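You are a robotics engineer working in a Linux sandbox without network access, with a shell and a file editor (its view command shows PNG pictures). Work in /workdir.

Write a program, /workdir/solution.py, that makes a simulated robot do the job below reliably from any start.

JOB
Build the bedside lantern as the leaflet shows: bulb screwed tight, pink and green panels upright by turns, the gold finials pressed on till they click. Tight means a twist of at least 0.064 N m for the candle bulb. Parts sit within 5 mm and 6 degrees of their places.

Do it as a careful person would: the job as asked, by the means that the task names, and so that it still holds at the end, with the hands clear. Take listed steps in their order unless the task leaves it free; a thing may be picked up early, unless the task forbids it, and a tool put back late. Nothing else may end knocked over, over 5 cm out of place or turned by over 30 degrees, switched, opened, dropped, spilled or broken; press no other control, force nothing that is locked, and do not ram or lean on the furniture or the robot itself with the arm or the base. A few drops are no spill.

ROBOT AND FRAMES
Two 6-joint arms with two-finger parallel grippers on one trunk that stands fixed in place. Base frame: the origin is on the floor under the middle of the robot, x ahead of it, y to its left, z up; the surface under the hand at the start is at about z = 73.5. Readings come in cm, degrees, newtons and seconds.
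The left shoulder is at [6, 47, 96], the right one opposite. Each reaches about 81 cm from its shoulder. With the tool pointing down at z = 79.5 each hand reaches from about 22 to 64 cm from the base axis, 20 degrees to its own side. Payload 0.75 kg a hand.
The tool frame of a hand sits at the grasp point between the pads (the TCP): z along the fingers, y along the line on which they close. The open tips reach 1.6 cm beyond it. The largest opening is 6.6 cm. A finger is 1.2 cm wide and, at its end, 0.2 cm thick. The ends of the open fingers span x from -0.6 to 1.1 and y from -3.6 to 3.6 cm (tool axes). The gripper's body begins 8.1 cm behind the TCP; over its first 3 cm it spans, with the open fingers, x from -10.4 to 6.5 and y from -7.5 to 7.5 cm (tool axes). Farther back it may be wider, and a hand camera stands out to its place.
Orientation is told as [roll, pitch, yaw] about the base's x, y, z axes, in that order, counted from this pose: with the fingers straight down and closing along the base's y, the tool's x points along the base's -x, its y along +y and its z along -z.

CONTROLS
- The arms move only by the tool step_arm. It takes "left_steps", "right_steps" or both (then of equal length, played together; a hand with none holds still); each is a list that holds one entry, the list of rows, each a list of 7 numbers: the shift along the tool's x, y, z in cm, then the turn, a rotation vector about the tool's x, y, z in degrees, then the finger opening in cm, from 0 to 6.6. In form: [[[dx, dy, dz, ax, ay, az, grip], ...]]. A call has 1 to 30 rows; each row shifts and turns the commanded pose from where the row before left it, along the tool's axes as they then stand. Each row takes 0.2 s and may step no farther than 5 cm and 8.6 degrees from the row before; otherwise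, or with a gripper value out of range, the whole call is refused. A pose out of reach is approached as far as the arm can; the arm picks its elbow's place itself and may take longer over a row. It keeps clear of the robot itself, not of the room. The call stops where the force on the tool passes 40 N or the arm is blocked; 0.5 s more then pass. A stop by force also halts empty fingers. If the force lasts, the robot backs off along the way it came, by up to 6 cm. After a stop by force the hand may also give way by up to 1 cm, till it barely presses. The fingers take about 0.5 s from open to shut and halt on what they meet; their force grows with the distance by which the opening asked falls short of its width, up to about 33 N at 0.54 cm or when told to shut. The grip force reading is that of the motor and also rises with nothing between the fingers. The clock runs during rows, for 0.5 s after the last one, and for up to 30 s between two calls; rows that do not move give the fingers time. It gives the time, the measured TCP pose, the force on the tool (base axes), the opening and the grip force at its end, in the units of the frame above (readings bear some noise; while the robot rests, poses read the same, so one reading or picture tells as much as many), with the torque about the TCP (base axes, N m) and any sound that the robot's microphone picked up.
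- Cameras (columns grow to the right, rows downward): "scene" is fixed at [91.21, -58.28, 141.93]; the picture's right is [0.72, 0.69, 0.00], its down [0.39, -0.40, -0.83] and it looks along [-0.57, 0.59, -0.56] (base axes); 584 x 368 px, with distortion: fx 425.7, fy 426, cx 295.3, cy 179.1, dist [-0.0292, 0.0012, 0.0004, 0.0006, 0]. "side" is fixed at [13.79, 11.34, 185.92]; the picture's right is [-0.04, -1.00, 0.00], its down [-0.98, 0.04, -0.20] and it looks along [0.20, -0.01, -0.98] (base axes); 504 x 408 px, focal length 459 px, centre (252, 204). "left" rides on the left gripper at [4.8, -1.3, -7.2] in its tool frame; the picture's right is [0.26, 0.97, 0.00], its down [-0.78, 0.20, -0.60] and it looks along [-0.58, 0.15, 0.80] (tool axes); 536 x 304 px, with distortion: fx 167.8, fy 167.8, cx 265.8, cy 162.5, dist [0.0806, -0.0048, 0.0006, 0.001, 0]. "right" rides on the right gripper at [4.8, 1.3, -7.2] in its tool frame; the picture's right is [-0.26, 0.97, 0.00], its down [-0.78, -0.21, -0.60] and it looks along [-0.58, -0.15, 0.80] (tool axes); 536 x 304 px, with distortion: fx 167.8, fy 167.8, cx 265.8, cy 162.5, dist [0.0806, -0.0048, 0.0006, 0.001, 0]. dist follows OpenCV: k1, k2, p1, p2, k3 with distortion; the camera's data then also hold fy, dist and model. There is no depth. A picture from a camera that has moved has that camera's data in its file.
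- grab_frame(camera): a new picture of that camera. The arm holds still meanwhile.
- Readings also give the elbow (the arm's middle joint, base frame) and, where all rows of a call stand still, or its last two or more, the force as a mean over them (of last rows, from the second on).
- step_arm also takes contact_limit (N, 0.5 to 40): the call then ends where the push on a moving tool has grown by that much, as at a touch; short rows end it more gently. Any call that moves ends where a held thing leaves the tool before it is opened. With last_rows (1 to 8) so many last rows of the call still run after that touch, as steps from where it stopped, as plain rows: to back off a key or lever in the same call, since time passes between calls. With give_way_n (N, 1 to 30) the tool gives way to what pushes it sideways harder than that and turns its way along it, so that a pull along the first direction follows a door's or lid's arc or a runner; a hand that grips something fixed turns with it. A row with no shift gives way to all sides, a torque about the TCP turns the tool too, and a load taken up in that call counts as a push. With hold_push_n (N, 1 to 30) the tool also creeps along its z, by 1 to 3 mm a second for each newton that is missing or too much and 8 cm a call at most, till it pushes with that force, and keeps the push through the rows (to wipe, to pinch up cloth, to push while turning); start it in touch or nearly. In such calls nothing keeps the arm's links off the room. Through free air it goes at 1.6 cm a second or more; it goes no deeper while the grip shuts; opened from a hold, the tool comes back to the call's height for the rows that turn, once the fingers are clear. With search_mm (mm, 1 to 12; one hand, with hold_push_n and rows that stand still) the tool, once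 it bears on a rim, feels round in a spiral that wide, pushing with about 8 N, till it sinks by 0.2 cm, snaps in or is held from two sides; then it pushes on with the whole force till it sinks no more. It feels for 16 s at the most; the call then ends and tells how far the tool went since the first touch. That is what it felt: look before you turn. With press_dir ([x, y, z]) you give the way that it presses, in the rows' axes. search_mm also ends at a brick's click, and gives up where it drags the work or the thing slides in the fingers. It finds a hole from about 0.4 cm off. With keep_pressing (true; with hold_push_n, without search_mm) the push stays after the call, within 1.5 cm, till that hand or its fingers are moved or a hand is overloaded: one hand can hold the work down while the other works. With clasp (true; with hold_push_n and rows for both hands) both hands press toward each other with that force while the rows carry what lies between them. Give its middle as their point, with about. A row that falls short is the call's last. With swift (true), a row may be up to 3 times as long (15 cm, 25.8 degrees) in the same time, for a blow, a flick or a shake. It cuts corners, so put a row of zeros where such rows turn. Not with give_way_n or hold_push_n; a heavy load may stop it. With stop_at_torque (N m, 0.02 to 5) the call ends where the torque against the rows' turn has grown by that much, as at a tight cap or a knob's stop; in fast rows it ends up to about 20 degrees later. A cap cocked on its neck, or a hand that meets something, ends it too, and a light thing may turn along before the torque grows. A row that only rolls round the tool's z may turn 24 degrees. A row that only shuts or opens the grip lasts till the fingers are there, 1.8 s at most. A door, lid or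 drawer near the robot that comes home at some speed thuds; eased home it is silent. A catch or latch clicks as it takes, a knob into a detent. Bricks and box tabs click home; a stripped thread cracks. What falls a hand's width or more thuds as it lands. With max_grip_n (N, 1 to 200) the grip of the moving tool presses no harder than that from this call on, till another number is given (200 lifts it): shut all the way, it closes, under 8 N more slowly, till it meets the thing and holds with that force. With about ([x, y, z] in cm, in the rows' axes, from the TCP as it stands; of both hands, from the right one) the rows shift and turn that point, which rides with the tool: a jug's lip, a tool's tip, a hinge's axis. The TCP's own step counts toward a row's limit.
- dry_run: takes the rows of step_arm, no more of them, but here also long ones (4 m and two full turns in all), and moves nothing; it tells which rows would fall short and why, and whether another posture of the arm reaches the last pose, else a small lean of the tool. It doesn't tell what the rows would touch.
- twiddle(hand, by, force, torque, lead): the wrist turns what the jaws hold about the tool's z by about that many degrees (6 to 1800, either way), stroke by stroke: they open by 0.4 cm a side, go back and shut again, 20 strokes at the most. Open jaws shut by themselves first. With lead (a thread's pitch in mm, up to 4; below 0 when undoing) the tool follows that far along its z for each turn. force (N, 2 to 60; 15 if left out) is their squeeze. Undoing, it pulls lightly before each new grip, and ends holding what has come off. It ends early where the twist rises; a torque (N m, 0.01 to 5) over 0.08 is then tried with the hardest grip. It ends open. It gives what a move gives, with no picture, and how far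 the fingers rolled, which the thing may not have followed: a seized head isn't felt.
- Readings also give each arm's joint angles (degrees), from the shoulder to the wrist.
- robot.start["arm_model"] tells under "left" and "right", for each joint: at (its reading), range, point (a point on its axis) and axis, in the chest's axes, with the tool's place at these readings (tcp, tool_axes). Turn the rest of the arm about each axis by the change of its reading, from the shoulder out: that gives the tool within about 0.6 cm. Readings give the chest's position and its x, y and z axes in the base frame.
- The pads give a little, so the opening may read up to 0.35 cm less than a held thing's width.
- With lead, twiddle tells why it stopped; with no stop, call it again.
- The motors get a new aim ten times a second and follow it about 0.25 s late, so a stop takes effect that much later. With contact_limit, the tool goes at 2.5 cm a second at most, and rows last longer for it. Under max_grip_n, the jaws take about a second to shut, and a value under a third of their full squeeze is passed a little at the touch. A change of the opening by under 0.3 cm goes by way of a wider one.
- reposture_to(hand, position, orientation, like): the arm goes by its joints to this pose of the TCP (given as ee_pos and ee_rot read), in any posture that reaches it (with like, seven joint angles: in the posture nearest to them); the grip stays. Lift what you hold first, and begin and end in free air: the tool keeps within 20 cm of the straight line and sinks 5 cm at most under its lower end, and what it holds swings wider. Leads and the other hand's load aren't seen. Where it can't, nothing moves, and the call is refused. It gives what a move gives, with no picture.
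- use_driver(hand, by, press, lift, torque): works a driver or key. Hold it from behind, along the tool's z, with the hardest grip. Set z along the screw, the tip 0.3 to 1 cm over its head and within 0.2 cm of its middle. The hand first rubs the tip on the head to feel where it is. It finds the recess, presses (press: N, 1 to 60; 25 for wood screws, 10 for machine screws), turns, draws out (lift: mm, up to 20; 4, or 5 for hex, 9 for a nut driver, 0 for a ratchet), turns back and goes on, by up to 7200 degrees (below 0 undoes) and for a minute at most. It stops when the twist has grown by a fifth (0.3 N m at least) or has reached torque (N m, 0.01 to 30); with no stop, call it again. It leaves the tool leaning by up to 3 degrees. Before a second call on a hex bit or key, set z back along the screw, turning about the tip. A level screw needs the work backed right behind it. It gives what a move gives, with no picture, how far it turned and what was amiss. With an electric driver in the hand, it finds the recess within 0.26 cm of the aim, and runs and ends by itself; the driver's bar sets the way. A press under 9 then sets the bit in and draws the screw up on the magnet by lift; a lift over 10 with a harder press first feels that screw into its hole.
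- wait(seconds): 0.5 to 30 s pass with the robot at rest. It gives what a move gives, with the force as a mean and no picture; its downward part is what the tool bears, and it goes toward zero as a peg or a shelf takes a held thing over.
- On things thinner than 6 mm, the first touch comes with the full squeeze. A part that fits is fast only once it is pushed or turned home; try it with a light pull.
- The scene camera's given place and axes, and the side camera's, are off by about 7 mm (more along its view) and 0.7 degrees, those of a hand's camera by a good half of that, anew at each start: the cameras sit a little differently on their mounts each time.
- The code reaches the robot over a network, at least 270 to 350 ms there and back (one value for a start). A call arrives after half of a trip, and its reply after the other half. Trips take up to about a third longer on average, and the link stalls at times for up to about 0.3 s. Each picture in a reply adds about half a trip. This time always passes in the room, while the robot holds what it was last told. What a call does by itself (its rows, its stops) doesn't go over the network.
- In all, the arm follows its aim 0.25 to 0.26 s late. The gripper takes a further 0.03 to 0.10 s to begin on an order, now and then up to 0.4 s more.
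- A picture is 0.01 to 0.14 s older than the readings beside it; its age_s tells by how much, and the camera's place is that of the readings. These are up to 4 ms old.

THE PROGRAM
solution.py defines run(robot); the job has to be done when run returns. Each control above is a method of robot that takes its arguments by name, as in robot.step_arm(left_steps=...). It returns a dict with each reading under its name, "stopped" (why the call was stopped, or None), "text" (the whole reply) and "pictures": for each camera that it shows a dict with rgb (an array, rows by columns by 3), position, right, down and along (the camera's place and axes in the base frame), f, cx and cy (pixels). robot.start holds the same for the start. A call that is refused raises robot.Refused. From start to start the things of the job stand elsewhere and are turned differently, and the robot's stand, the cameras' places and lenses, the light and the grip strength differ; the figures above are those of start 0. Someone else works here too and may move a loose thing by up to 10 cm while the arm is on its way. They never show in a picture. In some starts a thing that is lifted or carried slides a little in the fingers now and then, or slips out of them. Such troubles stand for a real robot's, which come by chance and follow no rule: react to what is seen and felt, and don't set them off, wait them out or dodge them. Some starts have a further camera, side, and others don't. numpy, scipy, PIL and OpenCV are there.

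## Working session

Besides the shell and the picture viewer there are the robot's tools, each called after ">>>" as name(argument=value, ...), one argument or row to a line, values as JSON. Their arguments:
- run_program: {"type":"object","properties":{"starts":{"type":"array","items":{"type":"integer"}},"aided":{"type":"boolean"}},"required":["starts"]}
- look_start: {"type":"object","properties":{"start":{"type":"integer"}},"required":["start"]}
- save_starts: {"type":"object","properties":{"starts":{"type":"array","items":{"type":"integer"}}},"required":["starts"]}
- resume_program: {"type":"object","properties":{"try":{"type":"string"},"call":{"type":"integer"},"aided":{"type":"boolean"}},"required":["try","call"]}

Start 0 reads:
time: 0.0
left_ee_pos: [44.99, 37.65, 103.18]
left_ee_rot: [0.2, 0.9, 0.0]
left_contact_force: [0.5, -0.4, 0.0]
left_moment: [-0.02, 0.0, -0.01]
left_opening: 6.58
left_grasp_force: 0.1
left_joint angles: [13.5, 8.8, 0.0, 84.2, 0.0, 88.0, 13.4]
left_elbow: [16.31, 44.71, 124.52]
right_ee_pos: [35.19, -0.93, 95.96]
right_ee_rot: [-0.9, 0.5, 0.3]
right_contact_force: [-0.9, -0.2, -0.5]
right_moment: [0.01, 0.0, 0.0]
right_opening: 6.61
right_grasp_force: 0.1
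right_joint angles: [57.6, 43.5, 0.0, 42.2, 0.0, 95.3, 57.3]
right_elbow: [19.23, -25.93, 113.7]
chest position: [-0.0, 0.0, 96.0]
chest axes: [[1.0, 0.0004, 0.0], [-0.0004, 1.0, 0.0], [0.0, 0.0, 1.0]]
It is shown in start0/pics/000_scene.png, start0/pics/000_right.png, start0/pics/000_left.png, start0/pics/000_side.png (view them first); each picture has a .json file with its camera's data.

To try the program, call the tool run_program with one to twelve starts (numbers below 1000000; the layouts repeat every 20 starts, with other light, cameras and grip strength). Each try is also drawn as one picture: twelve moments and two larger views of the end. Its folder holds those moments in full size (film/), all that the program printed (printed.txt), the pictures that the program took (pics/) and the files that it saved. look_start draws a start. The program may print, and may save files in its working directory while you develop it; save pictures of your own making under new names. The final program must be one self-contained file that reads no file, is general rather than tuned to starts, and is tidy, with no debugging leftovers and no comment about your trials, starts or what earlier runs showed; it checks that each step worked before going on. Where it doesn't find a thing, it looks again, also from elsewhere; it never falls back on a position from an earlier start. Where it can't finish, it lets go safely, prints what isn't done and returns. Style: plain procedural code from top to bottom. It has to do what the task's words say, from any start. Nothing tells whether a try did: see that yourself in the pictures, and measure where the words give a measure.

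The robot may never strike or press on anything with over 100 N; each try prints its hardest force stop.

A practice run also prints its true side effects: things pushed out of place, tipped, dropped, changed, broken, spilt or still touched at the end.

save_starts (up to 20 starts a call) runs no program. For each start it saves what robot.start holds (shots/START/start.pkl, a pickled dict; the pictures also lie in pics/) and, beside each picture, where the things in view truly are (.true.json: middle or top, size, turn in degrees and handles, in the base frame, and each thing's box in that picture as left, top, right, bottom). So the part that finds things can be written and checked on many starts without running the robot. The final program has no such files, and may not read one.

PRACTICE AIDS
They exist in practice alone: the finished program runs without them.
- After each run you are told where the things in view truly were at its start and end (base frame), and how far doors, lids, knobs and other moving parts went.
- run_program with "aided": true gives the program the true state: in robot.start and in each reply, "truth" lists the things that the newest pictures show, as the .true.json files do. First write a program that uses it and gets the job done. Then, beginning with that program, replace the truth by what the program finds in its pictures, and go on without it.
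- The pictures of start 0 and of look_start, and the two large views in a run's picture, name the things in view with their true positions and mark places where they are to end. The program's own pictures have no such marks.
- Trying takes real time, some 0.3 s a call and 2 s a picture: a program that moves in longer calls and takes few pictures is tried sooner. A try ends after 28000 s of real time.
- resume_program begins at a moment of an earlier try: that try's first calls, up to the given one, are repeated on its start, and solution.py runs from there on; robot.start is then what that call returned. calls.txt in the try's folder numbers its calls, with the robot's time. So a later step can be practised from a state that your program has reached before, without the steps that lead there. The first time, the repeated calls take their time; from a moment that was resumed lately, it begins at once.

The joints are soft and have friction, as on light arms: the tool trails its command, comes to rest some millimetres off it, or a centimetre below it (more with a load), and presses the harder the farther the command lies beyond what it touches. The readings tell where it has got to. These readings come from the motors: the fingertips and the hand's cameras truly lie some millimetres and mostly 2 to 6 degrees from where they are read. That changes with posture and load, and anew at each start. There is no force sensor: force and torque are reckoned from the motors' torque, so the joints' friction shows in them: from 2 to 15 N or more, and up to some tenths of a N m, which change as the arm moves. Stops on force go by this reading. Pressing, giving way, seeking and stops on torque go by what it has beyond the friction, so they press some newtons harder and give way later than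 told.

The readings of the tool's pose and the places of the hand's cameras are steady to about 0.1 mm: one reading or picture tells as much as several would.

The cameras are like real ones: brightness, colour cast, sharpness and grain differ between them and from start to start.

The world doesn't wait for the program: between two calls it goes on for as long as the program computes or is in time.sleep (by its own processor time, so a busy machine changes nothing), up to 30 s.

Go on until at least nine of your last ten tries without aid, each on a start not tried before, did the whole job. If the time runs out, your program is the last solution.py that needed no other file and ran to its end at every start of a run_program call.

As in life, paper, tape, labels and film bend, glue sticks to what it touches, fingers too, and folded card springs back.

```bash
cd /workdir; ls -laR . | head -50; for f in start0/pics/*.json; do echo $f; cat $f; echo; done; nproc; free -g; python3 -V; pip list 2>/dev/null
```

```text
.:
total 16
drwxr-xr-x  4 agent agent 4096 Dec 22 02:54 .
drwxr-xr-x 22 root  root  4096 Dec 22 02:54 ..
drwxr-xr-x  2 agent agent 4096 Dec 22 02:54 pics
drwxr-xr-x  3 agent agent 4096 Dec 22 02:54 start0

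./pics:
total 8
drwxr-xr-x 2 agent agent 4096 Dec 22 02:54 .
drwxr-xr-x 4 agent agent 4096 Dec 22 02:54 ..

./start0:
total 12
drwxr-xr-x 3 agent agent 4096 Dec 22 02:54 .
drwxr-xr-x 4 agent agent 4096 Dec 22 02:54 ..
drwxr-xr-x 2 agent agent 4096 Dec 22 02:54 pics

./start0/pics:
total 1052
drwxr-xr-x 2 agent agent   4096 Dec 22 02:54 .
drwxr-xr-x 3 agent agent   4096 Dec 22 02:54 ..
-rw-r--r-- 1 agent agent    272 Jan  1  1970 000_left.json
-rw-r--r-- 1 agent agent 228252 Jan  1  1970 000_left.png
-rw-r--r-- 1 agent agent    272 Jan  1  1970 000_right.json
-rw-r--r-- 1 agent agent 219697 Jan  1  1970 000_right.png
-rw-r--r-- 1 agent agent    273 Jan  1  1970 000_scene.json
-rw-r--r-- 1 agent agent 315837 Jan  1  1970 000_scene.png
-rw-r--r-- 1 agent agent    196 Jan  1  1970 000_side.json
-rw-r--r-- 1 agent agent 278587 Jan  1  1970 000_side.png
start0/pics/000_left.json
{"position": [40.16, 36.37, 110.48], "right": [-0.2546, 0.967, 0.0085], "down": [0.7868, 0.2019, 0.5832], "along": [0.5622, 0.1552, -0.8123], "f": 167.8, "cx": 265.8, "cy": 162.5, "fy": 167.8, "dist": [0.0806, -0.0048, 0.0006, 0.001, 0], "model": "radial", "age_s": 0.047}
start0/pics/000_right.json
{"position": [30.39, 0.35, 103.15], "right": [0.2509, 0.9679, -0.0165], "down": [0.7831, -0.193, 0.5912], "along": [0.569, -0.1612, -0.8064], "f": 167.8, "cx": 265.8, "cy": 162.5, "fy": 167.8, "dist": [0.0806, -0.0048, 0.0006, 0.001, 0], "model": "radial", "age_s": 0.051}
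start0/pics/000_scene.json
{"position": [91.21, -58.28, 141.93], "right": [0.7192, 0.6948, 0.0], "down": [0.3907, -0.4044, -0.827], "along": [-0.5746, 0.5947, -0.5623], "f": 425.7, "cx": 295.3, "cy": 179.1, "fy": 426.0, "dist": [-0.0292, 0.0012, 0.0004, 0.0006, 0], "model": "radial", "age_s": 0.024}
start0/pics/000_side.json
{"position": [13.79, 11.34, 185.92], "right": [-0.0404, -0.9992, 0.0], "down": [-0.9798, 0.0396, -0.196], "along": [0.1959, -0.0079, -0.9806], "f": 458.8, "cx": 252.0, "cy": 204.0, "age_s": 0.029}
2
               total        used        free      shared  buff/cache   available
Mem:               3           0           3           0           0           3
Swap:              0           0           0
Python 3.13.15
```

View /workdir/start0/pics/000_scene.png

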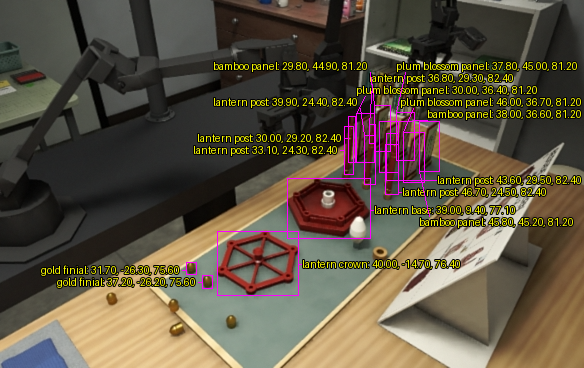

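View /workdir/start0/pics/000_right.png

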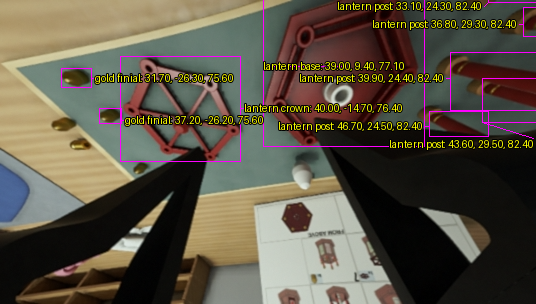

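View /workdir/start0/pics/000_left.png

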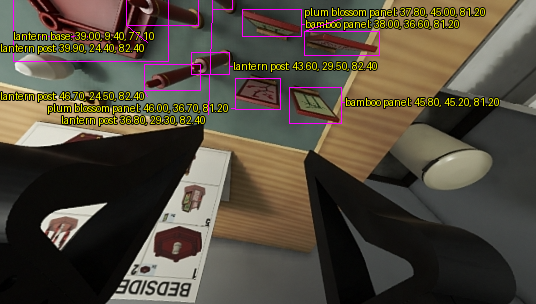

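View /workdir/start0/pics/000_side.png

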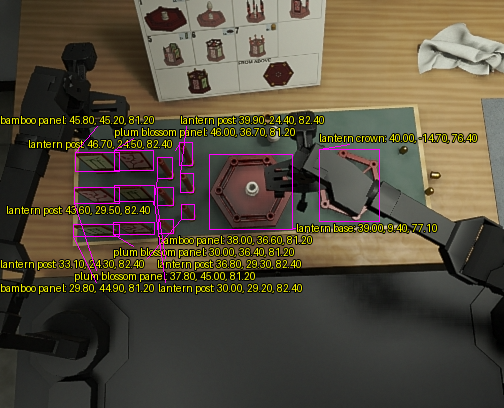

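>>> save_starts(
  starts=[0,1,2,3,4,5,6,7,8,9,10,11,12,13,14,15,16,17,18,19],
)

```text
shots/0: start.pkl, pics/000_scene.true.json, pics/000_right.true.json, pics/000_left.true.json, pics/000_side.true.json
shots/1: start.pkl, pics/000_scene.true.json, pics/000_right.true.json, pics/000_left.true.json, pics/000_side.true.json
shots/2: start.pkl, pics/000_scene.true.json, pics/000_right.true.json, pics/000_left.true.json, pics/000_side.true.json
shots/3: start.pkl, pics/000_scene.true.json, pics/000_right.true.json, pics/000_left.true.json, pics/000_side.true.json
shots/4: start.pkl, pics/000_scene.true.json, pics/000_right.true.json, pics/000_left.true.json, pics/000_side.true.json
shots/5: start.pkl, pics/000_scene.true.json, pics/000_right.true.json, pics/000_left.true.json, pics/000_side.true.json
shots/6: start.pkl, pics/000_scene.true.json, pics/000_right.true.json, pics/000_left.true.json, pics/000_side.true.json
shots/7: start.pkl, pics/000_scene.true.json, pics/000_right.true.json, pics/000_left.true.json, pics/000_side.true.json
shots/8: start.pkl, pics/000_scene.true.json, pics/000_right.true.json, pics/000_left.true.json, pics/000_side.true.json
shots/9: start.pkl, pics/000_scene.true.json, pics/000_right.true.json, pics/000_left.true.json, pics/000_side.true.json
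shots/10: start.pkl, pics/000_scene.true.json, pics/000_right.true.json, pics/000_left.true.json, pics/000_side.true.json
shots/11: start.pkl, pics/000_scene.true.json, pics/000_right.true.json, pics/000_left.true.json, pics/000_side.true.json
shots/12: start.pkl, pics/000_scene.true.json, pics/000_right.true.json, pics/000_left.true.json, pics/000_side.true.json
shots/13: start.pkl, pics/000_scene.true.json, pics/000_right.true.json, pics/000_left.true.json, pics/000_side.true.json
shots/14: start.pkl, pics/000_scene.true.json, pics/000_right.true.json, pics/000_left.true.json, pics/000_side.true.json
shots/15: start.pkl, pics/000_scene.true.json, pics/000_right.true.json, pics/000_left.true.json, pics/000_side.true.json
shots/16: start.pkl, pics/000_scene.true.json, pics/000_right.true.json, pics/000_left.true.json, pics/000_side.true.json
shots/17: start.pkl, pics/000_scene.true.json, pics/000_right.true.json, pics/000_left.true.json, pics/000_side.true.json
shots/18: start.pkl, pics/000_scene.true.json, pics/000_right.true.json, pics/000_left.true.json, pics/000_side.true.json
shots/19: start.pkl, pics/000_scene.true.json, pics/000_right.true.json, pics/000_left.true.json, pics/000_side.true.json
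```

```bash
cd /workdir; ls -R shots/0; cat shots/0/pics/000_scene.true.json; echo; python3 -c "
import pickle
d=pickle.load(open('shots/0/start.pkl','rb'))
for k,v in d.items():
    if k=='pictures':
        for c,p in v.items(): print(c,{kk:(vv if kk!='rgb' else vv.shape) for kk,vv in p.items()})
    else: print(k,':',v)
"; python3 -c "
import cv2,scipy,numpy,PIL;print(cv2.__version__,scipy.__version__,numpy.__version__,PIL.__version__)"; python3 -c "help('modules')" 2>/dev/null | tail -80; which gcc g++ cc
```

```text
shots/0:
pics
start.pkl

shots/0/pics:
000_left.json
000_left.png
000_left.true.json
000_right.json
000_right.png
000_right.true.json
000_scene.json
000_scene.png
000_scene.true.json
000_side.json
000_side.png
000_side.true.json
{"time_s": 0.0, "things": [{"name": "lantern base", "centre": [39.0, 9.4, 77.1], "size": [20.8, 18.0, 5.4], "yaw": -89.0, "tilt": 0, "foot_top_z": [74.4, 79.8], "box": [287, 178, 370, 238]}, {"name": "lantern post", "centre": [46.7, 24.5, 82.4], "size": [1.5, 1.5, 16.1], "yaw": -89.0, "tilt": 0, "foot_top_z": [74.4, 90.5], "box": [385, 144, 398, 194]}, {"name": "plum blossom panel", "centre": [46.0, 36.7, 81.2], "size": [6.0, 0.5, 13.6], "yaw": -89.0, "tilt": 0, "foot_top_z": [74.4, 88.0], "box": [403, 132, 424, 182]}, {"name": "lantern post", "centre": [43.6, 29.5, 82.4], "size": [1.5, 1.5, 16.1], "yaw": -89.0, "tilt": 0, "foot_top_z": [74.4, 90.5], "box": [386, 133, 398, 180]}, {"name": "bamboo panel", "centre": [38.0, 36.6, 81.2], "size": [6.0, 0.5, 13.6], "yaw": -89.0, "tilt": 0, "foot_top_z": [74.4, 88.0], "box": [379, 121, 398, 172]}, {"name": "lantern post", "centre": [39.9, 24.4, 82.4], "size": [1.5, 1.5, 16.1], "yaw": -89.0, "tilt": 0, "foot_top_z": [74.4, 90.5], "box": [364, 135, 375, 184]}, {"name": "plum blossom panel",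 "centre": [30.0, 36.4, 81.2], "size": [6.0, 0.5, 13.6], "yaw": -89.0, "tilt": 0, "foot_top_z": [74.4, 88.0], "box": [356, 113, 374, 162]}, {"name": "lantern post", "centre": [36.8, 29.3, 82.4], "size": [1.5, 1.5, 16.1], "yaw": -89.0, "tilt": 0, "foot_top_z": [74.4, 90.5], "box": [369, 124, 375, 143]}, {"name": "bamboo panel", "centre": [45.8, 45.2, 81.2], "size": [6.0, 0.5, 13.6], "yaw": -89.0, "tilt": 0, "foot_top_z": [74.4, 88.0], "box": [419, 121, 439, 171]}, {"name": "lantern post", "centre": [33.1, 24.3, 82.4], "size": [1.5, 1.5, 16.1], "yaw": -89.0, "tilt": 0, "foot_top_z": [74.4, 90.5], "box": [344, 126, 353, 174]}, {"name": "plum blossom panel", "centre": [37.8, 45.0, 81.2], "size": [6.0, 0.5, 13.6], "yaw": -89.0, "tilt": 0, "foot_top_z": [74.4, 88.0], "box": [396, 112, 414, 160]}, {"name": "lantern post", "centre": [30.0, 29.2, 82.4], "size": [1.5, 1.5, 16.1], "yaw": -89.0, "tilt": 0, "foot_top_z": [74.4, 90.5], "box": [348, 116, 355, 162]}, {"name": "bamboo panel", "centre": [29.8, 44.9, 81.2], "size": [6.0, 0.5, 13.6], "yaw": -89.0, "tilt": 0, "foot_top_z": [74.4, 88.0], "box": [374, 105, 390, 151]}, {"name": "lantern crown", "centre": [40.0, -14.7, 76.4], "size": [18.2, 16.1, 4.0], "yaw": 7.0, "tilt": 0, "foot_top_z": [74.4, 78.4], "box": [217, 231, 298, 295]}, {"name": "gold finial", "centre": [31.7, -26.3, 75.6], "size": [1.9, 1.9, 2.4], "yaw": -89.0, "tilt": 0, "foot_top_z": [74.4, 76.8], "box": [186, 262, 196, 274]}, {"name": "gold finial", "centre": [37.2, -26.2, 75.6], "size": [1.9, 1.9, 2.4], "yaw": -89.0, "tilt": 0, "foot_top_z": [74.4, 76.8], "box": [202, 275, 212, 288]}]}
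stopped : None
text : time: 0.0
left_ee_pos: [44.99, 37.65, 103.18]
left_ee_rot: [0.2, 0.9, 0.0]
left_contact_force: [0.5, -0.4, 0.0]
left_moment: [-0.02, 0.0, -0.01]
left_opening: 6.58
left_grasp_force: 0.1
left_joint angles: [13.5, 8.8, 0.0, 84.2, 0.0, 88.0, 13.4]
left_elbow: [16.31, 44.71, 124.52]
right_ee_pos: [35.19, -0.93, 95.96]
right_ee_rot: [-0.9, 0.5, 0.3]
right_contact_force: [-0.9, -0.2, -0.5]
right_moment: [0.01, 0.0, 0.0]
right_opening: 6.61
right_grasp_force: 0.1
right_joint angles: [57.6, 43.5, 0.0, 42.2, 0.0, 95.3, 57.3]
right_elbow: [19.23, -25.93, 113.7]
chest position: [-0.0, 0.0, 96.0]
chest axes: [[1.0, 0.0004, 0.0], [-0.0004, 1.0, 0.0], [0.0, 0.0, 1.0]]
time : 0.0
left_ee_pos : [44.99, 37.65, 103.18]
left_ee_rot : [0.2, 0.9, 0.0]
left_contact_force : [0.5, -0.4, 0.0]
left_moment : [-0.02, 0.0, -0.01]
left_opening : 6.58
left_grasp_force : 0.1
left_joint angles : [13.5, 8.8, 0.0, 84.2, 0.0, 88.0, 13.4]
left_elbow : [16.31, 44.71, 124.52]
right_ee_pos : [35.19, -0.93, 95.96]
right_ee_rot : [-0.9, 0.5, 0.3]
right_contact_force : [-0.9, -0.2, -0.5]
right_moment : [0.01, 0.0, 0.0]
right_opening : 6.61
right_grasp_force : 0.1
right_joint angles : [57.6, 43.5, 0.0, 42.2, 0.0, 95.3, 57.3]
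right_elbow : [19.23, -25.93, 113.7]
chest position : [-0.0, 0.0, 96.0]
chest axes : [[1.0, 0.0004, 0.0], [-0.0004, 1.0, 0.0], [0.0, 0.0, 1.0]]
scene {'position': array([ 91.21, -58.28, 141.93]), 'right': array([0.7192, 0.6948, 0.    ]), 'down': array([ 0.3907, -0.4044, -0.827 ]), 'along': array([-0.5746,  0.5947, -0.5623]), 'f': 425.7, 'cx': 295.3, 'cy': 179.1, 'fy': 426.0, 'dist': array([-0.0292,  0.0012,  0.0004,  0.0006,  0.    ]), 'model': 'radial', 'age_s': 0.024, 'rgb': (368, 584, 3)}
right {'position': array([ 30.39,   0.35, 103.15]), 'right': array([ 0.2509,  0.9679, -0.0165]), 'down': array([ 0.7831, -0.193 ,  0.5912]), 'along': array([ 0.569 , -0.1612, -0.8064]), 'f': 167.8, 'cx': 265.8, 'cy': 162.5, 'fy': 167.8, 'dist': array([ 0.0806, -0.0048,  0.0006,  0.001 ,  0.    ]), 'model': 'radial', 'age_s': 0.051, 'rgb': (304, 536, 3)}
left {'position': array([ 40.16,  36.37, 110.48]), 'right': array([-0.2546,  0.967 ,  0.0085]), 'down': array([0.7868, 0.2019, 0.5832]), 'along': array([ 0.5622,  0.1552, -0.8123]), 'f': 167.8, 'cx': 265.8, 'cy': 162.5, 'fy': 167.8, 'dist': array([ 0.0806, -0.0048,  0.0006,  0.001 ,  0.    ]), 'model': 'radial', 'age_s': 0.047, 'rgb': (304, 536, 3)}
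side {'position': array([ 13.79,  11.34, 185.92]), 'right': array([-0.0404, -0.9992,  0.    ]), 'down': array([-0.9798,  0.0396, -0.196 ]), 'along': array([ 0.1959, -0.0079, -0.9806]), 'f': 458.8, 'cx': 252.0, 'cy': 204.0, 'age_s': 0.029, 'rgb': (408, 504, 3)}
arm_model : {'left': {'at': [13.48, 8.81, 0.0, 84.2, 0.03, 87.99, 13.37], 'range': [[-175.0, 175.0], [-104.0, 70.0], [0.0, 0.0], [2.0, 178.0], [-175.0, 175.0], [-105.0, 126.0], [-175.0, 175.0]], 'point': [[6.0, 47.0, -4.8], [6.0, 47.0, 0.0], [6.0, 47.0, 0.0], [16.19, 44.56, 28.73], [35.61, 39.9, 27.68], [45.33, 37.58, 27.16], [45.15, 37.61, 16.68]], 'axis': [[0.0, 0.0, -1.0], [0.233, 0.9725, 0.0], [0.0, 0.0, 0.0], [0.233, 0.9725, 0.0], [-0.9711, 0.2327, 0.0526], [0.233, 0.9725, -0.0005], [0.0172, -0.0036, 0.9998]], 'slides': [False, False, False, False, False, False, False], 'tcp': [44.99, 37.65, 7.18], 'tool_axes': [[-0.9999, 0.001, 0.0164], [0.0011, 1.0, 0.0036], [-0.0164, 0.0036, -0.9999]]}, 'right': {'at': [57.64, 43.47, 0.0, 42.24, 0.01, 95.31, 57.28], 'range': [[-175.0, 175.0], [-104.0, 70.0], [0.0, 0.0], [2.0, 178.0], [-175.0, 175.0], [-105.0, 126.0], [-175.0, 175.0]], 'point': [[6.0, -47.0, -4.8], [6.0, -47.0, 0.0], [6.0, -47.0, 0.0], [19.36, -25.92, 17.68], [30.04, -9.07, 19.17], [35.38, -0.65, 19.92], [35.27, -0.81, 9.45]], 'axis': [[0.0, 0.0, 1.0], [-0.8447, 0.5353, 0.0], [0.0, 0.0, 0.0], [-0.8447, 0.5353, 0.0], [0.5338, 0.8423, 0.0749], [-0.8447, 0.5353, 0.0002], [-0.0097, -0.0149, -0.9998]], 'slides': [False, False, False, False, False, False, False], 'tcp': [35.19, -0.95, -0.05], 'tool_axes': [[-0.9999, -0.0053, 0.009], [-0.0054, 0.9999, -0.0149], [-0.0089, -0.0149, -0.9998]]}}
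4.12.0 1.16.1 2.3.5 12.3.0
__future__          _string             fileinput           resource
__hello__           _strptime           fnmatch             rlcompleter
__phello__          _struct             fractions           robot_link
_abc                _suggestions        fsspec              runpy
_aix_support        _symtable           ftplib              sched
_android_support    _sysconfig          functools           scipy
_apple_support      _sysconfigdata__linux_x86_64-linux-gnu gc                  secrets
_ast                _testbuffer         genericpath         select
_asyncio            _testcapi           getopt              selectors
_bisect             _testclinic         getpass             shelve
_blake2             _testclinic_limited gettext             shlex
_bz2                _testexternalinspection glfw                shutil
_codecs             _testimportmultiple glob                signal
_codecs_cn          _testinternalcapi   graphlib            site
_codecs_hk          _testlimitedcapi    grp                 smtplib
_codecs_iso2022     _testmultiphase     gzip                socket
_codecs_jp          _testsinglephase    hashlib             socketserver
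_codecs_kr          _thread             heapq               sqlite3
_codecs_tw          _threading_local    hmac                sre_compile
_collections        _tokenize           html                sre_constants
_collections_abc    _tracemalloc        http                sre_parse
_colorize           _typing             idlelib             ssl
_compat_pickle      _uuid               imaplib             stat
_compression        _warnings           importlib           statistics
_contextvars        _weakref            importlib_resources string
_csv                _weakrefset         inspect             stringprep
_ctypes             _xxtestfuzz         io                  struct
_ctypes_test        _zoneinfo           ipaddress           subprocess
_curses             abc                 itertools           symtable
_curses_panel       absl                json                sys
_datetime           antigravity         keyword             sysconfig
_dbm                argparse            linecache           syslog
_decimal            array               locale              tabnanny
_elementtree        ast                 logging             tarfile
_functools          asyncio             lzma                tempfile
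_gdbm               atexit              mailbox             termios
_hashlib            base64              marshal             test
_heapq              bdb                 math                textwrap
_imp                binascii            mimetypes           this
_interpchannels     bisect              mmap                threading
_interpqueues       builtins            modulefinder        time
_interpreters       bz2                 mujoco              timeit
_io                 cProfile            multiprocessing     tkinter
_ios_support        calendar            netrc               token
_json               cmath               ntpath              tokenize
_locale             cmd                 nturl2path          tomllib
_lsprof             code                numbers             trace
_lzma               codecs              numpy               traceback
_markupbase         codeop              opcode              tracemalloc
_md5                collections         operator            tty
_multibytecodec     colorsys            optparse            turtle
_multiprocessing    compileall          os                  turtledemo
_opcode             concurrent          pathlib             types
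_opcode_metadata    configparser        pdb                 typing
_operator           contextlib          pickle              typing_extensions
_osx_support        contextvars         pickletools         unicodedata
_pickle             copy                pkgutil             unittest
_posixshmem         copyreg             platform            urllib
_posixsubprocess    csv                 plistlib            uuid
_py_abc             ctypes              poplib              venv
_pydatetime         curses              posix               warnings
_pydecimal          cv2                 posixpath           wave
_pyio               dataclasses         pprint              weakref
_pylong             datetime            profile             webbrowser
_pyrepl             dbm                 pstats              wsgiref
_queue              decimal             pty                 xml
_random             difflib             pwd                 xmlrpc
_sha1               dis                 py_compile          xxlimited
_sha2               doctest             pyclbr              xxlimited_35
_sha3               email               pydoc               xxsubtype
_signal             encodings           pydoc_data          zipapp
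_sitebuiltins       ensurepip           pyexpat             zipfile
_socket             enum                queue               zipimport
_sqlite3            errno               quopri              zipp
_sre                etils               random              zlib
_ssl                faulthandler        re                  zoneinfo

Enter any module name to get more help.  Or, type "modules spam" to search
for modules whose name or summary contain the string "spam".
which: no gcc in (/usr/local/sbin:/usr/local/bin:/usr/sbin:/usr/bin:/sbin:/bin)
which: no g++ in (/usr/local/sbin:/usr/local/bin:/usr/sbin:/usr/bin:/sbin:/bin)
which: no cc in (/usr/local/sbin:/usr/local/bin:/usr/sbin:/usr/bin:/sbin:/bin)
```

```bash
cd /workdir; mkdir -p v; cat > util.py <<'E'
import pickle, json, numpy as np, cv2, glob, os
def load(s): return pickle.load(open(f'/workdir/shots/{s}/start.pkl','rb'))
def truth(s):
    out={}
    for f in glob.glob(f'/workdir/shots/{s}/pics/*.true.json'):
        for t in json.load(open(f))['things']:
            out[(t['name'],tuple(t['centre']))]=t
    return list(out.values())
def up(im,k): return cv2.resize(im,None,fx=k,fy=k,interpolation=cv2.INTER_CUBIC)
def save(p,im): cv2.imwrite(p,np.ascontiguousarray(im[...,::-1]))
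E
python3 -c "
from util import *
d=load(0)
for c in d['pictures']: save(f'v/s0_{c}.png',up(d['pictures'][c]['rgb'],3))
for s in range(20):
    d=load(s); print('==',s,list(d['pictures']),d['left_ee_pos'],d['left_ee_rot'],d['right_ee_pos'],d['right_ee_rot'],d['chest position'], d['pictures']['scene']['position'])
    for t in sorted(truth(s),key=lambda t:t['name']): 
        if s<3 or t['name'] in('lantern base','lantern crown') or 'bulb' in t['name']: print('  ',{k:v for k,v in t.items() if k!='box'})
"
```

```text
== 0 ['scene', 'right', 'left', 'side'] [44.99, 37.65, 103.18] [0.2, 0.9, 0.0] [35.19, -0.93, 95.96] [-0.9, 0.5, 0.3] [-0.0, 0.0, 96.0] [ 91.21 -58.28 141.93]
   {'name': 'bamboo panel', 'centre': [38.0, 36.6, 81.2], 'size': [6.0, 0.5, 13.6], 'yaw': -89.0, 'tilt': 0, 'foot_top_z': [74.4, 88.0]}
   {'name': 'bamboo panel', 'centre': [45.8, 45.2, 81.2], 'size': [6.0, 0.5, 13.6], 'yaw': -89.0, 'tilt': 0, 'foot_top_z': [74.4, 88.0]}
   {'name': 'bamboo panel', 'centre': [29.8, 44.9, 81.2], 'size': [6.0, 0.5, 13.6], 'yaw': -89.0, 'tilt': 0, 'foot_top_z': [74.4, 88.0]}
   {'name': 'gold finial', 'centre': [31.7, -26.3, 75.6], 'size': [1.9, 1.9, 2.4], 'yaw': -89.0, 'tilt': 0, 'foot_top_z': [74.4, 76.8]}
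   {'name': 'gold finial', 'centre': [37.2, -26.2, 75.6], 'size': [1.9, 1.9, 2.4], 'yaw': -89.0, 'tilt': 0, 'foot_top_z': [74.4, 76.8]}
   {'name': 'lantern base', 'centre': [39.0, 9.4, 77.1], 'size': [20.8, 18.0, 5.4], 'yaw': -89.0, 'tilt': 0, 'foot_top_z': [74.4, 79.8]}
   {'name': 'lantern crown', 'centre': [40.0, -14.7, 76.4], 'size': [18.2, 16.1, 4.0], 'yaw': 7.0, 'tilt': 0, 'foot_top_z': [74.4, 78.4]}
   {'name': 'lantern post', 'centre': [46.7, 24.5, 82.4], 'size': [1.5, 1.5, 16.1], 'yaw': -89.0, 'tilt': 0, 'foot_top_z': [74.4, 90.5]}
   {'name': 'lantern post', 'centre': [43.6, 29.5, 82.4], 'size': [1.5, 1.5, 16.1], 'yaw': -89.0, 'tilt': 0, 'foot_top_z': [74.4, 90.5]}
   {'name': 'lantern post', 'centre': [39.9, 24.4, 82.4], 'size': [1.5, 1.5, 16.1], 'yaw': -89.0, 'tilt': 0, 'foot_top_z': [74.4, 90.5]}
   {'name': 'lantern post', 'centre': [36.8, 29.3, 82.4], 'size': [1.5, 1.5, 16.1], 'yaw': -89.0, 'tilt': 0, 'foot_top_z': [74.4, 90.5]}
   {'name': 'lantern post', 'centre': [33.1, 24.3, 82.4], 'size': [1.5, 1.5, 16.1], 'yaw': -89.0, 'tilt': 0, 'foot_top_z': [74.4, 90.5]}
   {'name': 'lantern post', 'centre': [30.0, 29.2, 82.4], 'size': [1.5, 1.5, 16.1], 'yaw': -89.0, 'tilt': 0, 'foot_top_z': [74.4, 90.5]}
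   {'name': 'plum blossom panel', 'centre': [46.0, 36.7, 81.2], 'size': [6.0, 0.5, 13.6], 'yaw': -89.0, 'tilt': 0, 'foot_top_z': [74.4, 88.0]}
   {'name': 'plum blossom panel', 'centre': [30.0, 36.4, 81.2], 'size': [6.0, 0.5, 13.6], 'yaw': -89.0, 'tilt': 0, 'foot_top_z': [74.4, 88.0]}
   {'name': 'plum blossom panel', 'centre': [37.8, 45.0, 81.2], 'size': [6.0, 0.5, 13.6], 'yaw': -89.0, 'tilt': 0, 'foot_top_z': [74.4, 88.0]}
== 1 ['scene', 'right', 'left', 'side'] [43.39, 41.29, 106.07] [0.1, 0.8, 0.0] [28.42, -5.01, 104.91] [-0.8, 0.4, 0.3] [0.0, -0.01, 96.01] [-17.5  -59.57 203.75]
   {'name': 'bamboo panel', 'centre': [38.2, 32.4, 81.2], 'size': [6.0, 0.5, 13.6], 'yaw': -90.0, 'tilt': 0, 'foot_top_z': [74.4, 88.0]}
   {'name': 'bamboo panel', 'centre': [46.1, 40.9, 81.2], 'size': [6.0, 0.5, 13.6], 'yaw': -90.0, 'tilt': 0, 'foot_top_z': [74.4, 88.0]}
   {'name': 'bamboo panel', 'centre': [30.1, 40.9, 81.2], 'size': [6.0, 0.5, 13.6], 'yaw': -90.0, 'tilt': 0, 'foot_top_z': [74.4, 88.0]}
   {'name': 'gold finial', 'centre': [32.8, -31.0, 75.6], 'size': [1.9, 1.9, 2.4], 'yaw': -54.0, 'tilt': 0, 'foot_top_z': [74.4, 76.8]}
   {'name': 'gold finial', 'centre': [36.4, -30.3, 75.6], 'size': [1.9, 1.9, 2.4], 'yaw': -90.0, 'tilt': 0, 'foot_top_z': [74.4, 76.8]}
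   {'name': 'lantern base', 'centre': [38.7, 5.2, 77.1], 'size': [20.8, 18.0, 5.4], 'yaw': -90.0, 'tilt': 0, 'foot_top_z': [74.4, 79.8]}
   {'name': 'lantern crown', 'centre': [37.8, -17.3, 76.4], 'size': [18.2, 16.1, 4.0], 'yaw': -90.0, 'tilt': 0, 'foot_top_z': [74.4, 78.4]}
   {'name': 'lantern post', 'centre': [46.7, 20.2, 82.4], 'size': [1.5, 1.5, 16.1], 'yaw': -90.0, 'tilt': 0, 'foot_top_z': [74.4, 90.5]}
   {'name': 'lantern post', 'centre': [43.7, 25.2, 82.4], 'size': [1.5, 1.5, 16.1], 'yaw': -90.0, 'tilt': 0, 'foot_top_z': [74.4, 90.5]}
   {'name': 'lantern post', 'centre': [39.9, 20.2, 82.4], 'size': [1.5, 1.5, 16.1], 'yaw': -90.0, 'tilt': 0, 'foot_top_z': [74.4, 90.5]}
   {'name': 'lantern post', 'centre': [36.9, 25.2, 82.4], 'size': [1.5, 1.5, 16.1], 'yaw': -90.0, 'tilt': 0, 'foot_top_z': [74.4, 90.5]}
   {'name': 'lantern post', 'centre': [33.1, 20.2, 82.4], 'size': [1.5, 1.5, 16.1], 'yaw': -90.0, 'tilt': 0, 'foot_top_z': [74.4, 90.5]}
   {'name': 'lantern post', 'centre': [30.1, 25.2, 82.4], 'size': [1.5, 1.5, 16.1], 'yaw': -90.0, 'tilt': 0, 'foot_top_z': [74.4, 90.5]}
   {'name': 'plum blossom panel', 'centre': [46.2, 32.4, 81.2], 'size': [6.0, 0.5, 13.6], 'yaw': -90.0, 'tilt': 0, 'foot_top_z': [74.4, 88.0]}
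   {'name': 'plum blossom panel', 'centre': [30.2, 32.4, 81.2], 'size': [6.0, 0.5, 13.6], 'yaw': -90.0, 'tilt': 0, 'foot_top_z': [74.4, 88.0]}
   {'name': 'plum blossom panel', 'centre': [38.1, 40.9, 81.2], 'size': [6.0, 0.5, 13.6], 'yaw': -90.0, 'tilt': 0, 'foot_top_z': [74.4, 88.0]}
== 2 ['scene', 'right', 'left', 'side'] [33.01, 25.63, 108.25] [0.5, 0.7, 0.0] [35.2, -1.31, 95.95] [-0.9, 0.6, 0.2] [0.01, 0.0, 96.0] [-28.81 -72.36 178.65]
   {'name': 'bamboo panel', 'centre': [37.0, 32.2, 81.2], 'size': [6.0, 0.5, 13.6], 'yaw': -90.0, 'tilt': 0, 'foot_top_z': [74.4, 88.0]}
   {'name': 'bamboo panel', 'centre': [45.0, 40.7, 81.2], 'size': [6.0, 0.5, 13.6], 'yaw': -90.0, 'tilt': 0, 'foot_top_z': [74.4, 88.0]}
   {'name': 'bamboo panel', 'centre': [29.0, 40.7, 81.2], 'size': [6.0, 0.5, 13.6], 'yaw': -90.0, 'tilt': 0, 'foot_top_z': [74.4, 88.0]}
   {'name': 'gold finial', 'centre': [31.2, -29.5, 75.6], 'size': [1.9, 1.9, 2.4], 'yaw': -52.0, 'tilt': 0, 'foot_top_z': [74.4, 76.8]}
   {'name': 'gold finial', 'centre': [35.0, -30.5, 75.6], 'size': [1.9, 1.9, 2.4], 'yaw': -90.0, 'tilt': 0, 'foot_top_z': [74.4, 76.8]}
   {'name': 'lantern base', 'centre': [37.5, 5.0, 77.1], 'size': [20.8, 18.0, 5.4], 'yaw': -90.0, 'tilt': 0, 'foot_top_z': [74.4, 79.8]}
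   {'name': 'lantern crown', 'centre': [36.5, -17.5, 76.4], 'size': [18.2, 16.1, 4.0], 'yaw': -90.0, 'tilt': 0, 'foot_top_z': [74.4, 78.4]}
   {'name': 'lantern post', 'centre': [45.5, 20.0, 82.4], 'size': [1.5, 1.5, 16.1], 'yaw': -90.0, 'tilt': 0, 'foot_top_z': [74.4, 90.5]}
   {'name': 'lantern post', 'centre': [42.5, 25.0, 82.4], 'size': [1.5, 1.5, 16.1], 'yaw': -90.0, 'tilt': 0, 'foot_top_z': [74.4, 90.5]}
   {'name': 'lantern post', 'centre': [38.7, 20.0, 82.4], 'size': [1.5, 1.5, 16.1], 'yaw': -90.0, 'tilt': 0, 'foot_top_z': [74.4, 90.5]}
   {'name': 'lantern post', 'centre': [35.7, 25.0, 82.4], 'size': [1.5, 1.5, 16.1], 'yaw': -90.0, 'tilt': 0, 'foot_top_z': [74.4, 90.5]}
   {'name': 'lantern post', 'centre': [31.9, 20.0, 82.4], 'size': [1.5, 1.5, 16.1], 'yaw': -90.0, 'tilt': 0, 'foot_top_z': [74.4, 90.5]}
   {'name': 'lantern post', 'centre': [28.9, 25.0, 82.4], 'size': [1.5, 1.5, 16.1], 'yaw': -90.0, 'tilt': 0, 'foot_top_z': [74.4, 90.5]}
   {'name': 'plum blossom panel', 'centre': [45.0, 32.2, 81.2], 'size': [6.0, 0.5, 13.6], 'yaw': -90.0, 'tilt': 0, 'foot_top_z': [74.4, 88.0]}
   {'name': 'plum blossom panel', 'centre': [29.0, 32.2, 81.2], 'size': [6.0, 0.5, 13.6], 'yaw': -90.0, 'tilt': 0, 'foot_top_z': [74.4, 88.0]}
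   {'name': 'plum blossom panel', 'centre': [37.0, 40.7, 81.2], 'size': [6.0, 0.5, 13.6], 'yaw': -90.0, 'tilt': 0, 'foot_top_z': [74.4, 88.0]}
== 3 ['scene', 'right', 'left', 'side'] [39.01, 27.53, 98.67] [0.4, 0.8, -0.1] [28.09, -6.53, 107.05] [-0.8, 0.5, 0.3] [0.0, -0.0, 96.0] [ 60.04 -86.21 144.29]
   {'name': 'lantern base', 'centre': [37.5, 0.0, 77.1], 'size': [20.8, 18.0, 5.4], 'yaw': -90.0, 'tilt': 0, 'foot_top_z': [74.4, 79.8]}
   {'name': 'lantern crown', 'centre': [36.5, -22.5, 76.4], 'size': [18.2, 16.1, 4.0], 'yaw': -90.0, 'tilt': 0, 'foot_top_z': [74.4, 78.4]}
== 4 ['scene', 'right', 'left', 'side'] [36.67, 27.27, 102.93] [0.4, 0.8, -0.1] [28.02, -6.69, 105.18] [-0.9, 0.5, 0.3] [0.0, -0.0, 95.98] [ 10.64  82.75 128.09]
   {'name': 'lantern base', 'centre': [37.5, 0.0, 77.1], 'size': [20.8, 18.0, 5.4], 'yaw': -90.0, 'tilt': 0, 'foot_top_z': [74.4, 79.8]}
   {'name': 'lantern crown', 'centre': [36.5, -22.5, 76.4], 'size': [18.2, 16.1, 4.0], 'yaw': -90.0, 'tilt': 0, 'foot_top_z': [74.4, 78.4]}
== 5 ['scene', 'right', 'left', 'side'] [36.71, 28.19, 103.01] [0.4, 0.7, -0.1] [34.37, -7.62, 101.27] [-0.9, 0.6, 0.3] [-0.01, -0.02, 96.0] [-29.67  42.53 139.5 ]
   {'name': 'lantern base', 'centre': [37.5, 0.0, 77.1], 'size': [20.8, 18.0, 5.4], 'yaw': -90.0, 'tilt': 0, 'foot_top_z': [74.4, 79.8]}
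   {'name': 'lantern crown', 'centre': [44.1, -22.7, 76.4], 'size': [18.2, 16.1, 4.0], 'yaw': -92.0, 'tilt': 0, 'foot_top_z': [74.4, 78.4]}
== 6 ['scene', 'right', 'left', 'side'] [36.19, 20.84, 105.14] [0.7, 0.6, -0.2] [27.83, -7.57, 106.34] [-0.8, 0.3, 0.2] [0.0, -0.01, 96.0] [ 86.75  45.89 156.08]
   {'name': 'lantern base', 'centre': [39.2, 0.8, 77.1], 'size': [20.8, 18.0, 5.4], 'yaw': -90.0, 'tilt': 0, 'foot_top_z': [74.4, 79.8]}
   {'name': 'lantern crown', 'centre': [38.1, -21.7, 76.4], 'size': [18.2, 16.1, 4.0], 'yaw': -90.0, 'tilt': 0, 'foot_top_z': [74.4, 78.4]}
== 7 ['scene', 'right', 'left', 'side'] [31.61, 15.76, 106.55] [0.8, 0.6, -0.2] [33.35, -11.39, 98.7] [-0.7, 0.6, 0.2] [-0.0, 0.0, 96.0] [ 32.07  83.21 140.09]
   {'name': 'lantern base', 'centre': [37.9, -0.7, 77.1], 'size': [20.8, 18.0, 5.4], 'yaw': -91.0, 'tilt': 0, 'foot_top_z': [74.4, 79.8]}
   {'name': 'lantern crown', 'centre': [36.6, -23.2, 76.4], 'size': [18.2, 16.1, 4.0], 'yaw': -91.0, 'tilt': 0, 'foot_top_z': [74.4, 78.4]}
== 8 ['scene', 'right', 'left', 'side'] [35.72, 21.6, 101.32] [0.5, 0.6, -0.2] [32.6, -13.45, 98.77] [-0.7, 0.4, 0.1] [0.01, 0.01, 95.99] [ 41.71 -75.75 160.66]
   {'name': 'lantern base', 'centre': [48.9, -4.9, 77.1], 'size': [20.8, 18.0, 5.4], 'yaw': -4.0, 'tilt': 0, 'foot_top_z': [74.4, 79.8]}
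   {'name': 'lantern crown', 'centre': [42.9, -26.9, 76.4], 'size': [18.2, 16.1, 4.0], 'yaw': -90.0, 'tilt': 0, 'foot_top_z': [74.4, 78.4]}
== 9 ['scene', 'right', 'left', 'side'] [36.91, 19.49, 99.84] [0.6, 0.7, -0.2] [27.99, -7.0, 104.65] [-0.9, 0.5, 0.2] [-0.0, 0.01, 95.99] [-26.87  53.46 139.58]
   {'name': 'lantern base', 'centre': [32.9, -3.8, 77.1], 'size': [20.8, 18.0, 5.4], 'yaw': -92.0, 'tilt': 0, 'foot_top_z': [74.4, 79.8]}
   {'name': 'lantern crown', 'centre': [31.1, -26.3, 76.4], 'size': [18.2, 16.1, 4.0], 'yaw': -92.0, 'tilt': 0, 'foot_top_z': [74.4, 78.4]}
== 10 ['scene', 'right', 'left', 'side'] [33.18, 41.04, 104.54] [0.3, 0.7, 0.0] [40.32, -58.25, 94.69] [0.3, 1.6, 0.0] [0.02, 0.0, 96.0] [ -4.46 -53.9  175.88]
   {'name': 'lantern base', 'centre': [37.5, 10.0, 77.1], 'size': [20.8, 18.0, 5.4], 'yaw': -90.0, 'tilt': 0, 'foot_top_z': [74.4, 79.8]}
   {'name': 'lantern crown', 'centre': [36.5, -12.5, 76.4], 'size': [18.2, 16.1, 4.0], 'yaw': -90.0, 'tilt': 0, 'foot_top_z': [74.4, 78.4]}
== 11 ['scene', 'right', 'left', 'side'] [39.14, 30.9, 106.25] [0.4, 0.8, -0.1] [34.82, -4.92, 95.96] [-0.8, 0.6, 0.2] [-0.0, -0.01, 96.01] [ 75.04 -49.   162.04]
   {'name': 'lantern base', 'centre': [32.5, 0.0, 77.1], 'size': [20.8, 18.0, 5.4], 'yaw': -90.0, 'tilt': 0, 'foot_top_z': [74.4, 79.8]}
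   {'name': 'lantern crown', 'centre': [31.5, -22.5, 76.4], 'size': [18.2, 16.1, 4.0], 'yaw': -90.0, 'tilt': 0, 'foot_top_z': [74.4, 78.4]}
== 12 ['scene', 'right', 'left', 'side'] [39.1, 34.73, 103.45] [0.4, 0.7, -0.1] [35.26, -0.18, 95.95] [-0.9, 0.5, 0.2] [-0.01, -0.01, 96.01] [-27.28 -56.65 196.78]
   {'name': 'lantern base', 'centre': [38.0, 5.3, 77.1], 'size': [20.8, 18.0, 5.4], 'yaw': -90.0, 'tilt': 0, 'foot_top_z': [74.4, 79.8]}
   {'name': 'lantern crown', 'centre': [45.1, -18.6, 76.4], 'size': [18.2, 16.1, 4.0], 'yaw': 5.0, 'tilt': 0, 'foot_top_z': [74.4, 78.4]}
== 13 ['scene', 'right', 'left', 'side'] [38.92, 26.67, 107.47] [0.5, 0.6, -0.1] [35.14, -2.43, 95.92] [-0.9, 0.6, 0.2] [-0.01, 0.01, 95.99] [ 74.78  64.14 149.28]
   {'name': 'lantern base', 'centre': [28.8, 3.0, 77.1], 'size': [20.8, 18.0, 5.4], 'yaw': -91.0, 'tilt': 0, 'foot_top_z': [74.4, 79.8]}
   {'name': 'lantern crown', 'centre': [27.5, -19.4, 76.4], 'size': [18.2, 16.1, 4.0], 'yaw': -91.0, 'tilt': 0, 'foot_top_z': [74.4, 78.4]}
== 14 ['scene', 'right', 'left', 'side'] [33.94, 24.39, 108.57] [0.5, 0.6, -0.1] [28.66, -3.01, 103.56] [-0.9, 0.5, 0.3] [0.01, -0.01, 95.99] [ 14.1   75.92 151.24]
   {'name': 'lantern base', 'centre': [42.9, 5.7, 77.1], 'size': [20.8, 18.0, 5.4], 'yaw': -91.0, 'tilt': 0, 'foot_top_z': [74.4, 79.8]}
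   {'name': 'lantern crown', 'centre': [41.6, -16.8, 76.4], 'size': [18.2, 16.1, 4.0], 'yaw': -91.0, 'tilt': 0, 'foot_top_z': [74.4, 78.4]}
== 15 ['scene', 'right', 'left', 'side'] [30.39, 18.13, 107.01] [0.6, 0.5, 0.0] [27.79, -7.64, 104.63] [-0.8, 0.5, 0.3] [-0.02, 0.01, 96.01] [ 71.01  68.47 141.19]
   {'name': 'lantern base', 'centre': [37.5, 0.0, 77.1], 'size': [20.8, 18.0, 5.4], 'yaw': -90.0, 'tilt': 0, 'foot_top_z': [74.4, 79.8]}
   {'name': 'lantern crown', 'centre': [36.5, -22.5, 76.4], 'size': [18.2, 16.1, 4.0], 'yaw': -90.0, 'tilt': 0, 'foot_top_z': [74.4, 78.4]}
== 16 ['scene', 'right', 'left', 'side'] [33.22, 36.21, 101.26] [0.4, 0.7, -0.1] [35.14, 1.79, 95.98] [-0.8, 0.5, 0.2] [0.0, 0.01, 96.01] [ 88.05  61.21 152.93]
   {'name': 'lantern base', 'centre': [38.0, 11.4, 77.1], 'size': [20.8, 18.0, 5.4], 'yaw': -91.0, 'tilt': 0, 'foot_top_z': [74.4, 79.8]}
   {'name': 'lantern crown', 'centre': [36.8, -11.1, 76.4], 'size': [18.2, 16.1, 4.0], 'yaw': -91.0, 'tilt': 0, 'foot_top_z': [74.4, 78.4]}
== 17 ['scene', 'right', 'left', 'side'] [38.58, 39.54, 108.82] [0.1, 0.8, 0.0] [35.05, -3.15, 95.94] [-1.0, 0.6, 0.3] [0.0, -0.0, 95.99] [  4.3   79.99 140.17]
   {'name': 'lantern base', 'centre': [38.9, 7.0, 77.1], 'size': [20.8, 18.0, 5.4], 'yaw': -89.0, 'tilt': 0, 'foot_top_z': [74.4, 79.8]}
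   {'name': 'lantern crown', 'centre': [38.1, -15.5, 76.4], 'size': [18.2, 16.1, 4.0], 'yaw': -89.0, 'tilt': 0, 'foot_top_z': [74.4, 78.4]}
== 18 ['scene', 'right', 'left', 'side'] [39.19, 23.18, 102.81] [0.6, 0.8, -0.1] [27.52, -8.56, 105.2] [-0.7, 0.4, 0.3] [-0.02, 0.02, 96.01] [ 26.43  81.55 143.05]
   {'name': 'lantern base', 'centre': [39.6, -0.1, 77.1], 'size': [20.8, 18.0, 5.4], 'yaw': 84.0, 'tilt': 0, 'foot_top_z': [74.4, 79.8]}
   {'name': 'lantern crown', 'centre': [36.5, -22.5, 76.4], 'size': [18.2, 16.1, 4.0], 'yaw': -90.0, 'tilt': 0, 'foot_top_z': [74.4, 78.4]}
== 19 ['scene', 'right', 'left', 'side'] [35.6, 26.88, 105.17] [0.4, 0.7, -0.2] [34.43, -7.43, 102.17] [-0.7, 0.7, 0.4] [-0.01, 0.01, 95.99] [  8.15 -50.69 166.83]
   {'name': 'lantern base', 'centre': [32.8, 3.0, 77.1], 'size': [20.8, 18.0, 5.4], 'yaw': -88.0, 'tilt': 0, 'foot_top_z': [74.4, 79.8]}
   {'name': 'lantern crown', 'centre': [32.6, -19.5, 76.4], 'size': [18.2, 16.1, 4.0], 'yaw': -88.0, 'tilt': 0, 'foot_top_z': [74.4, 78.4]}
```

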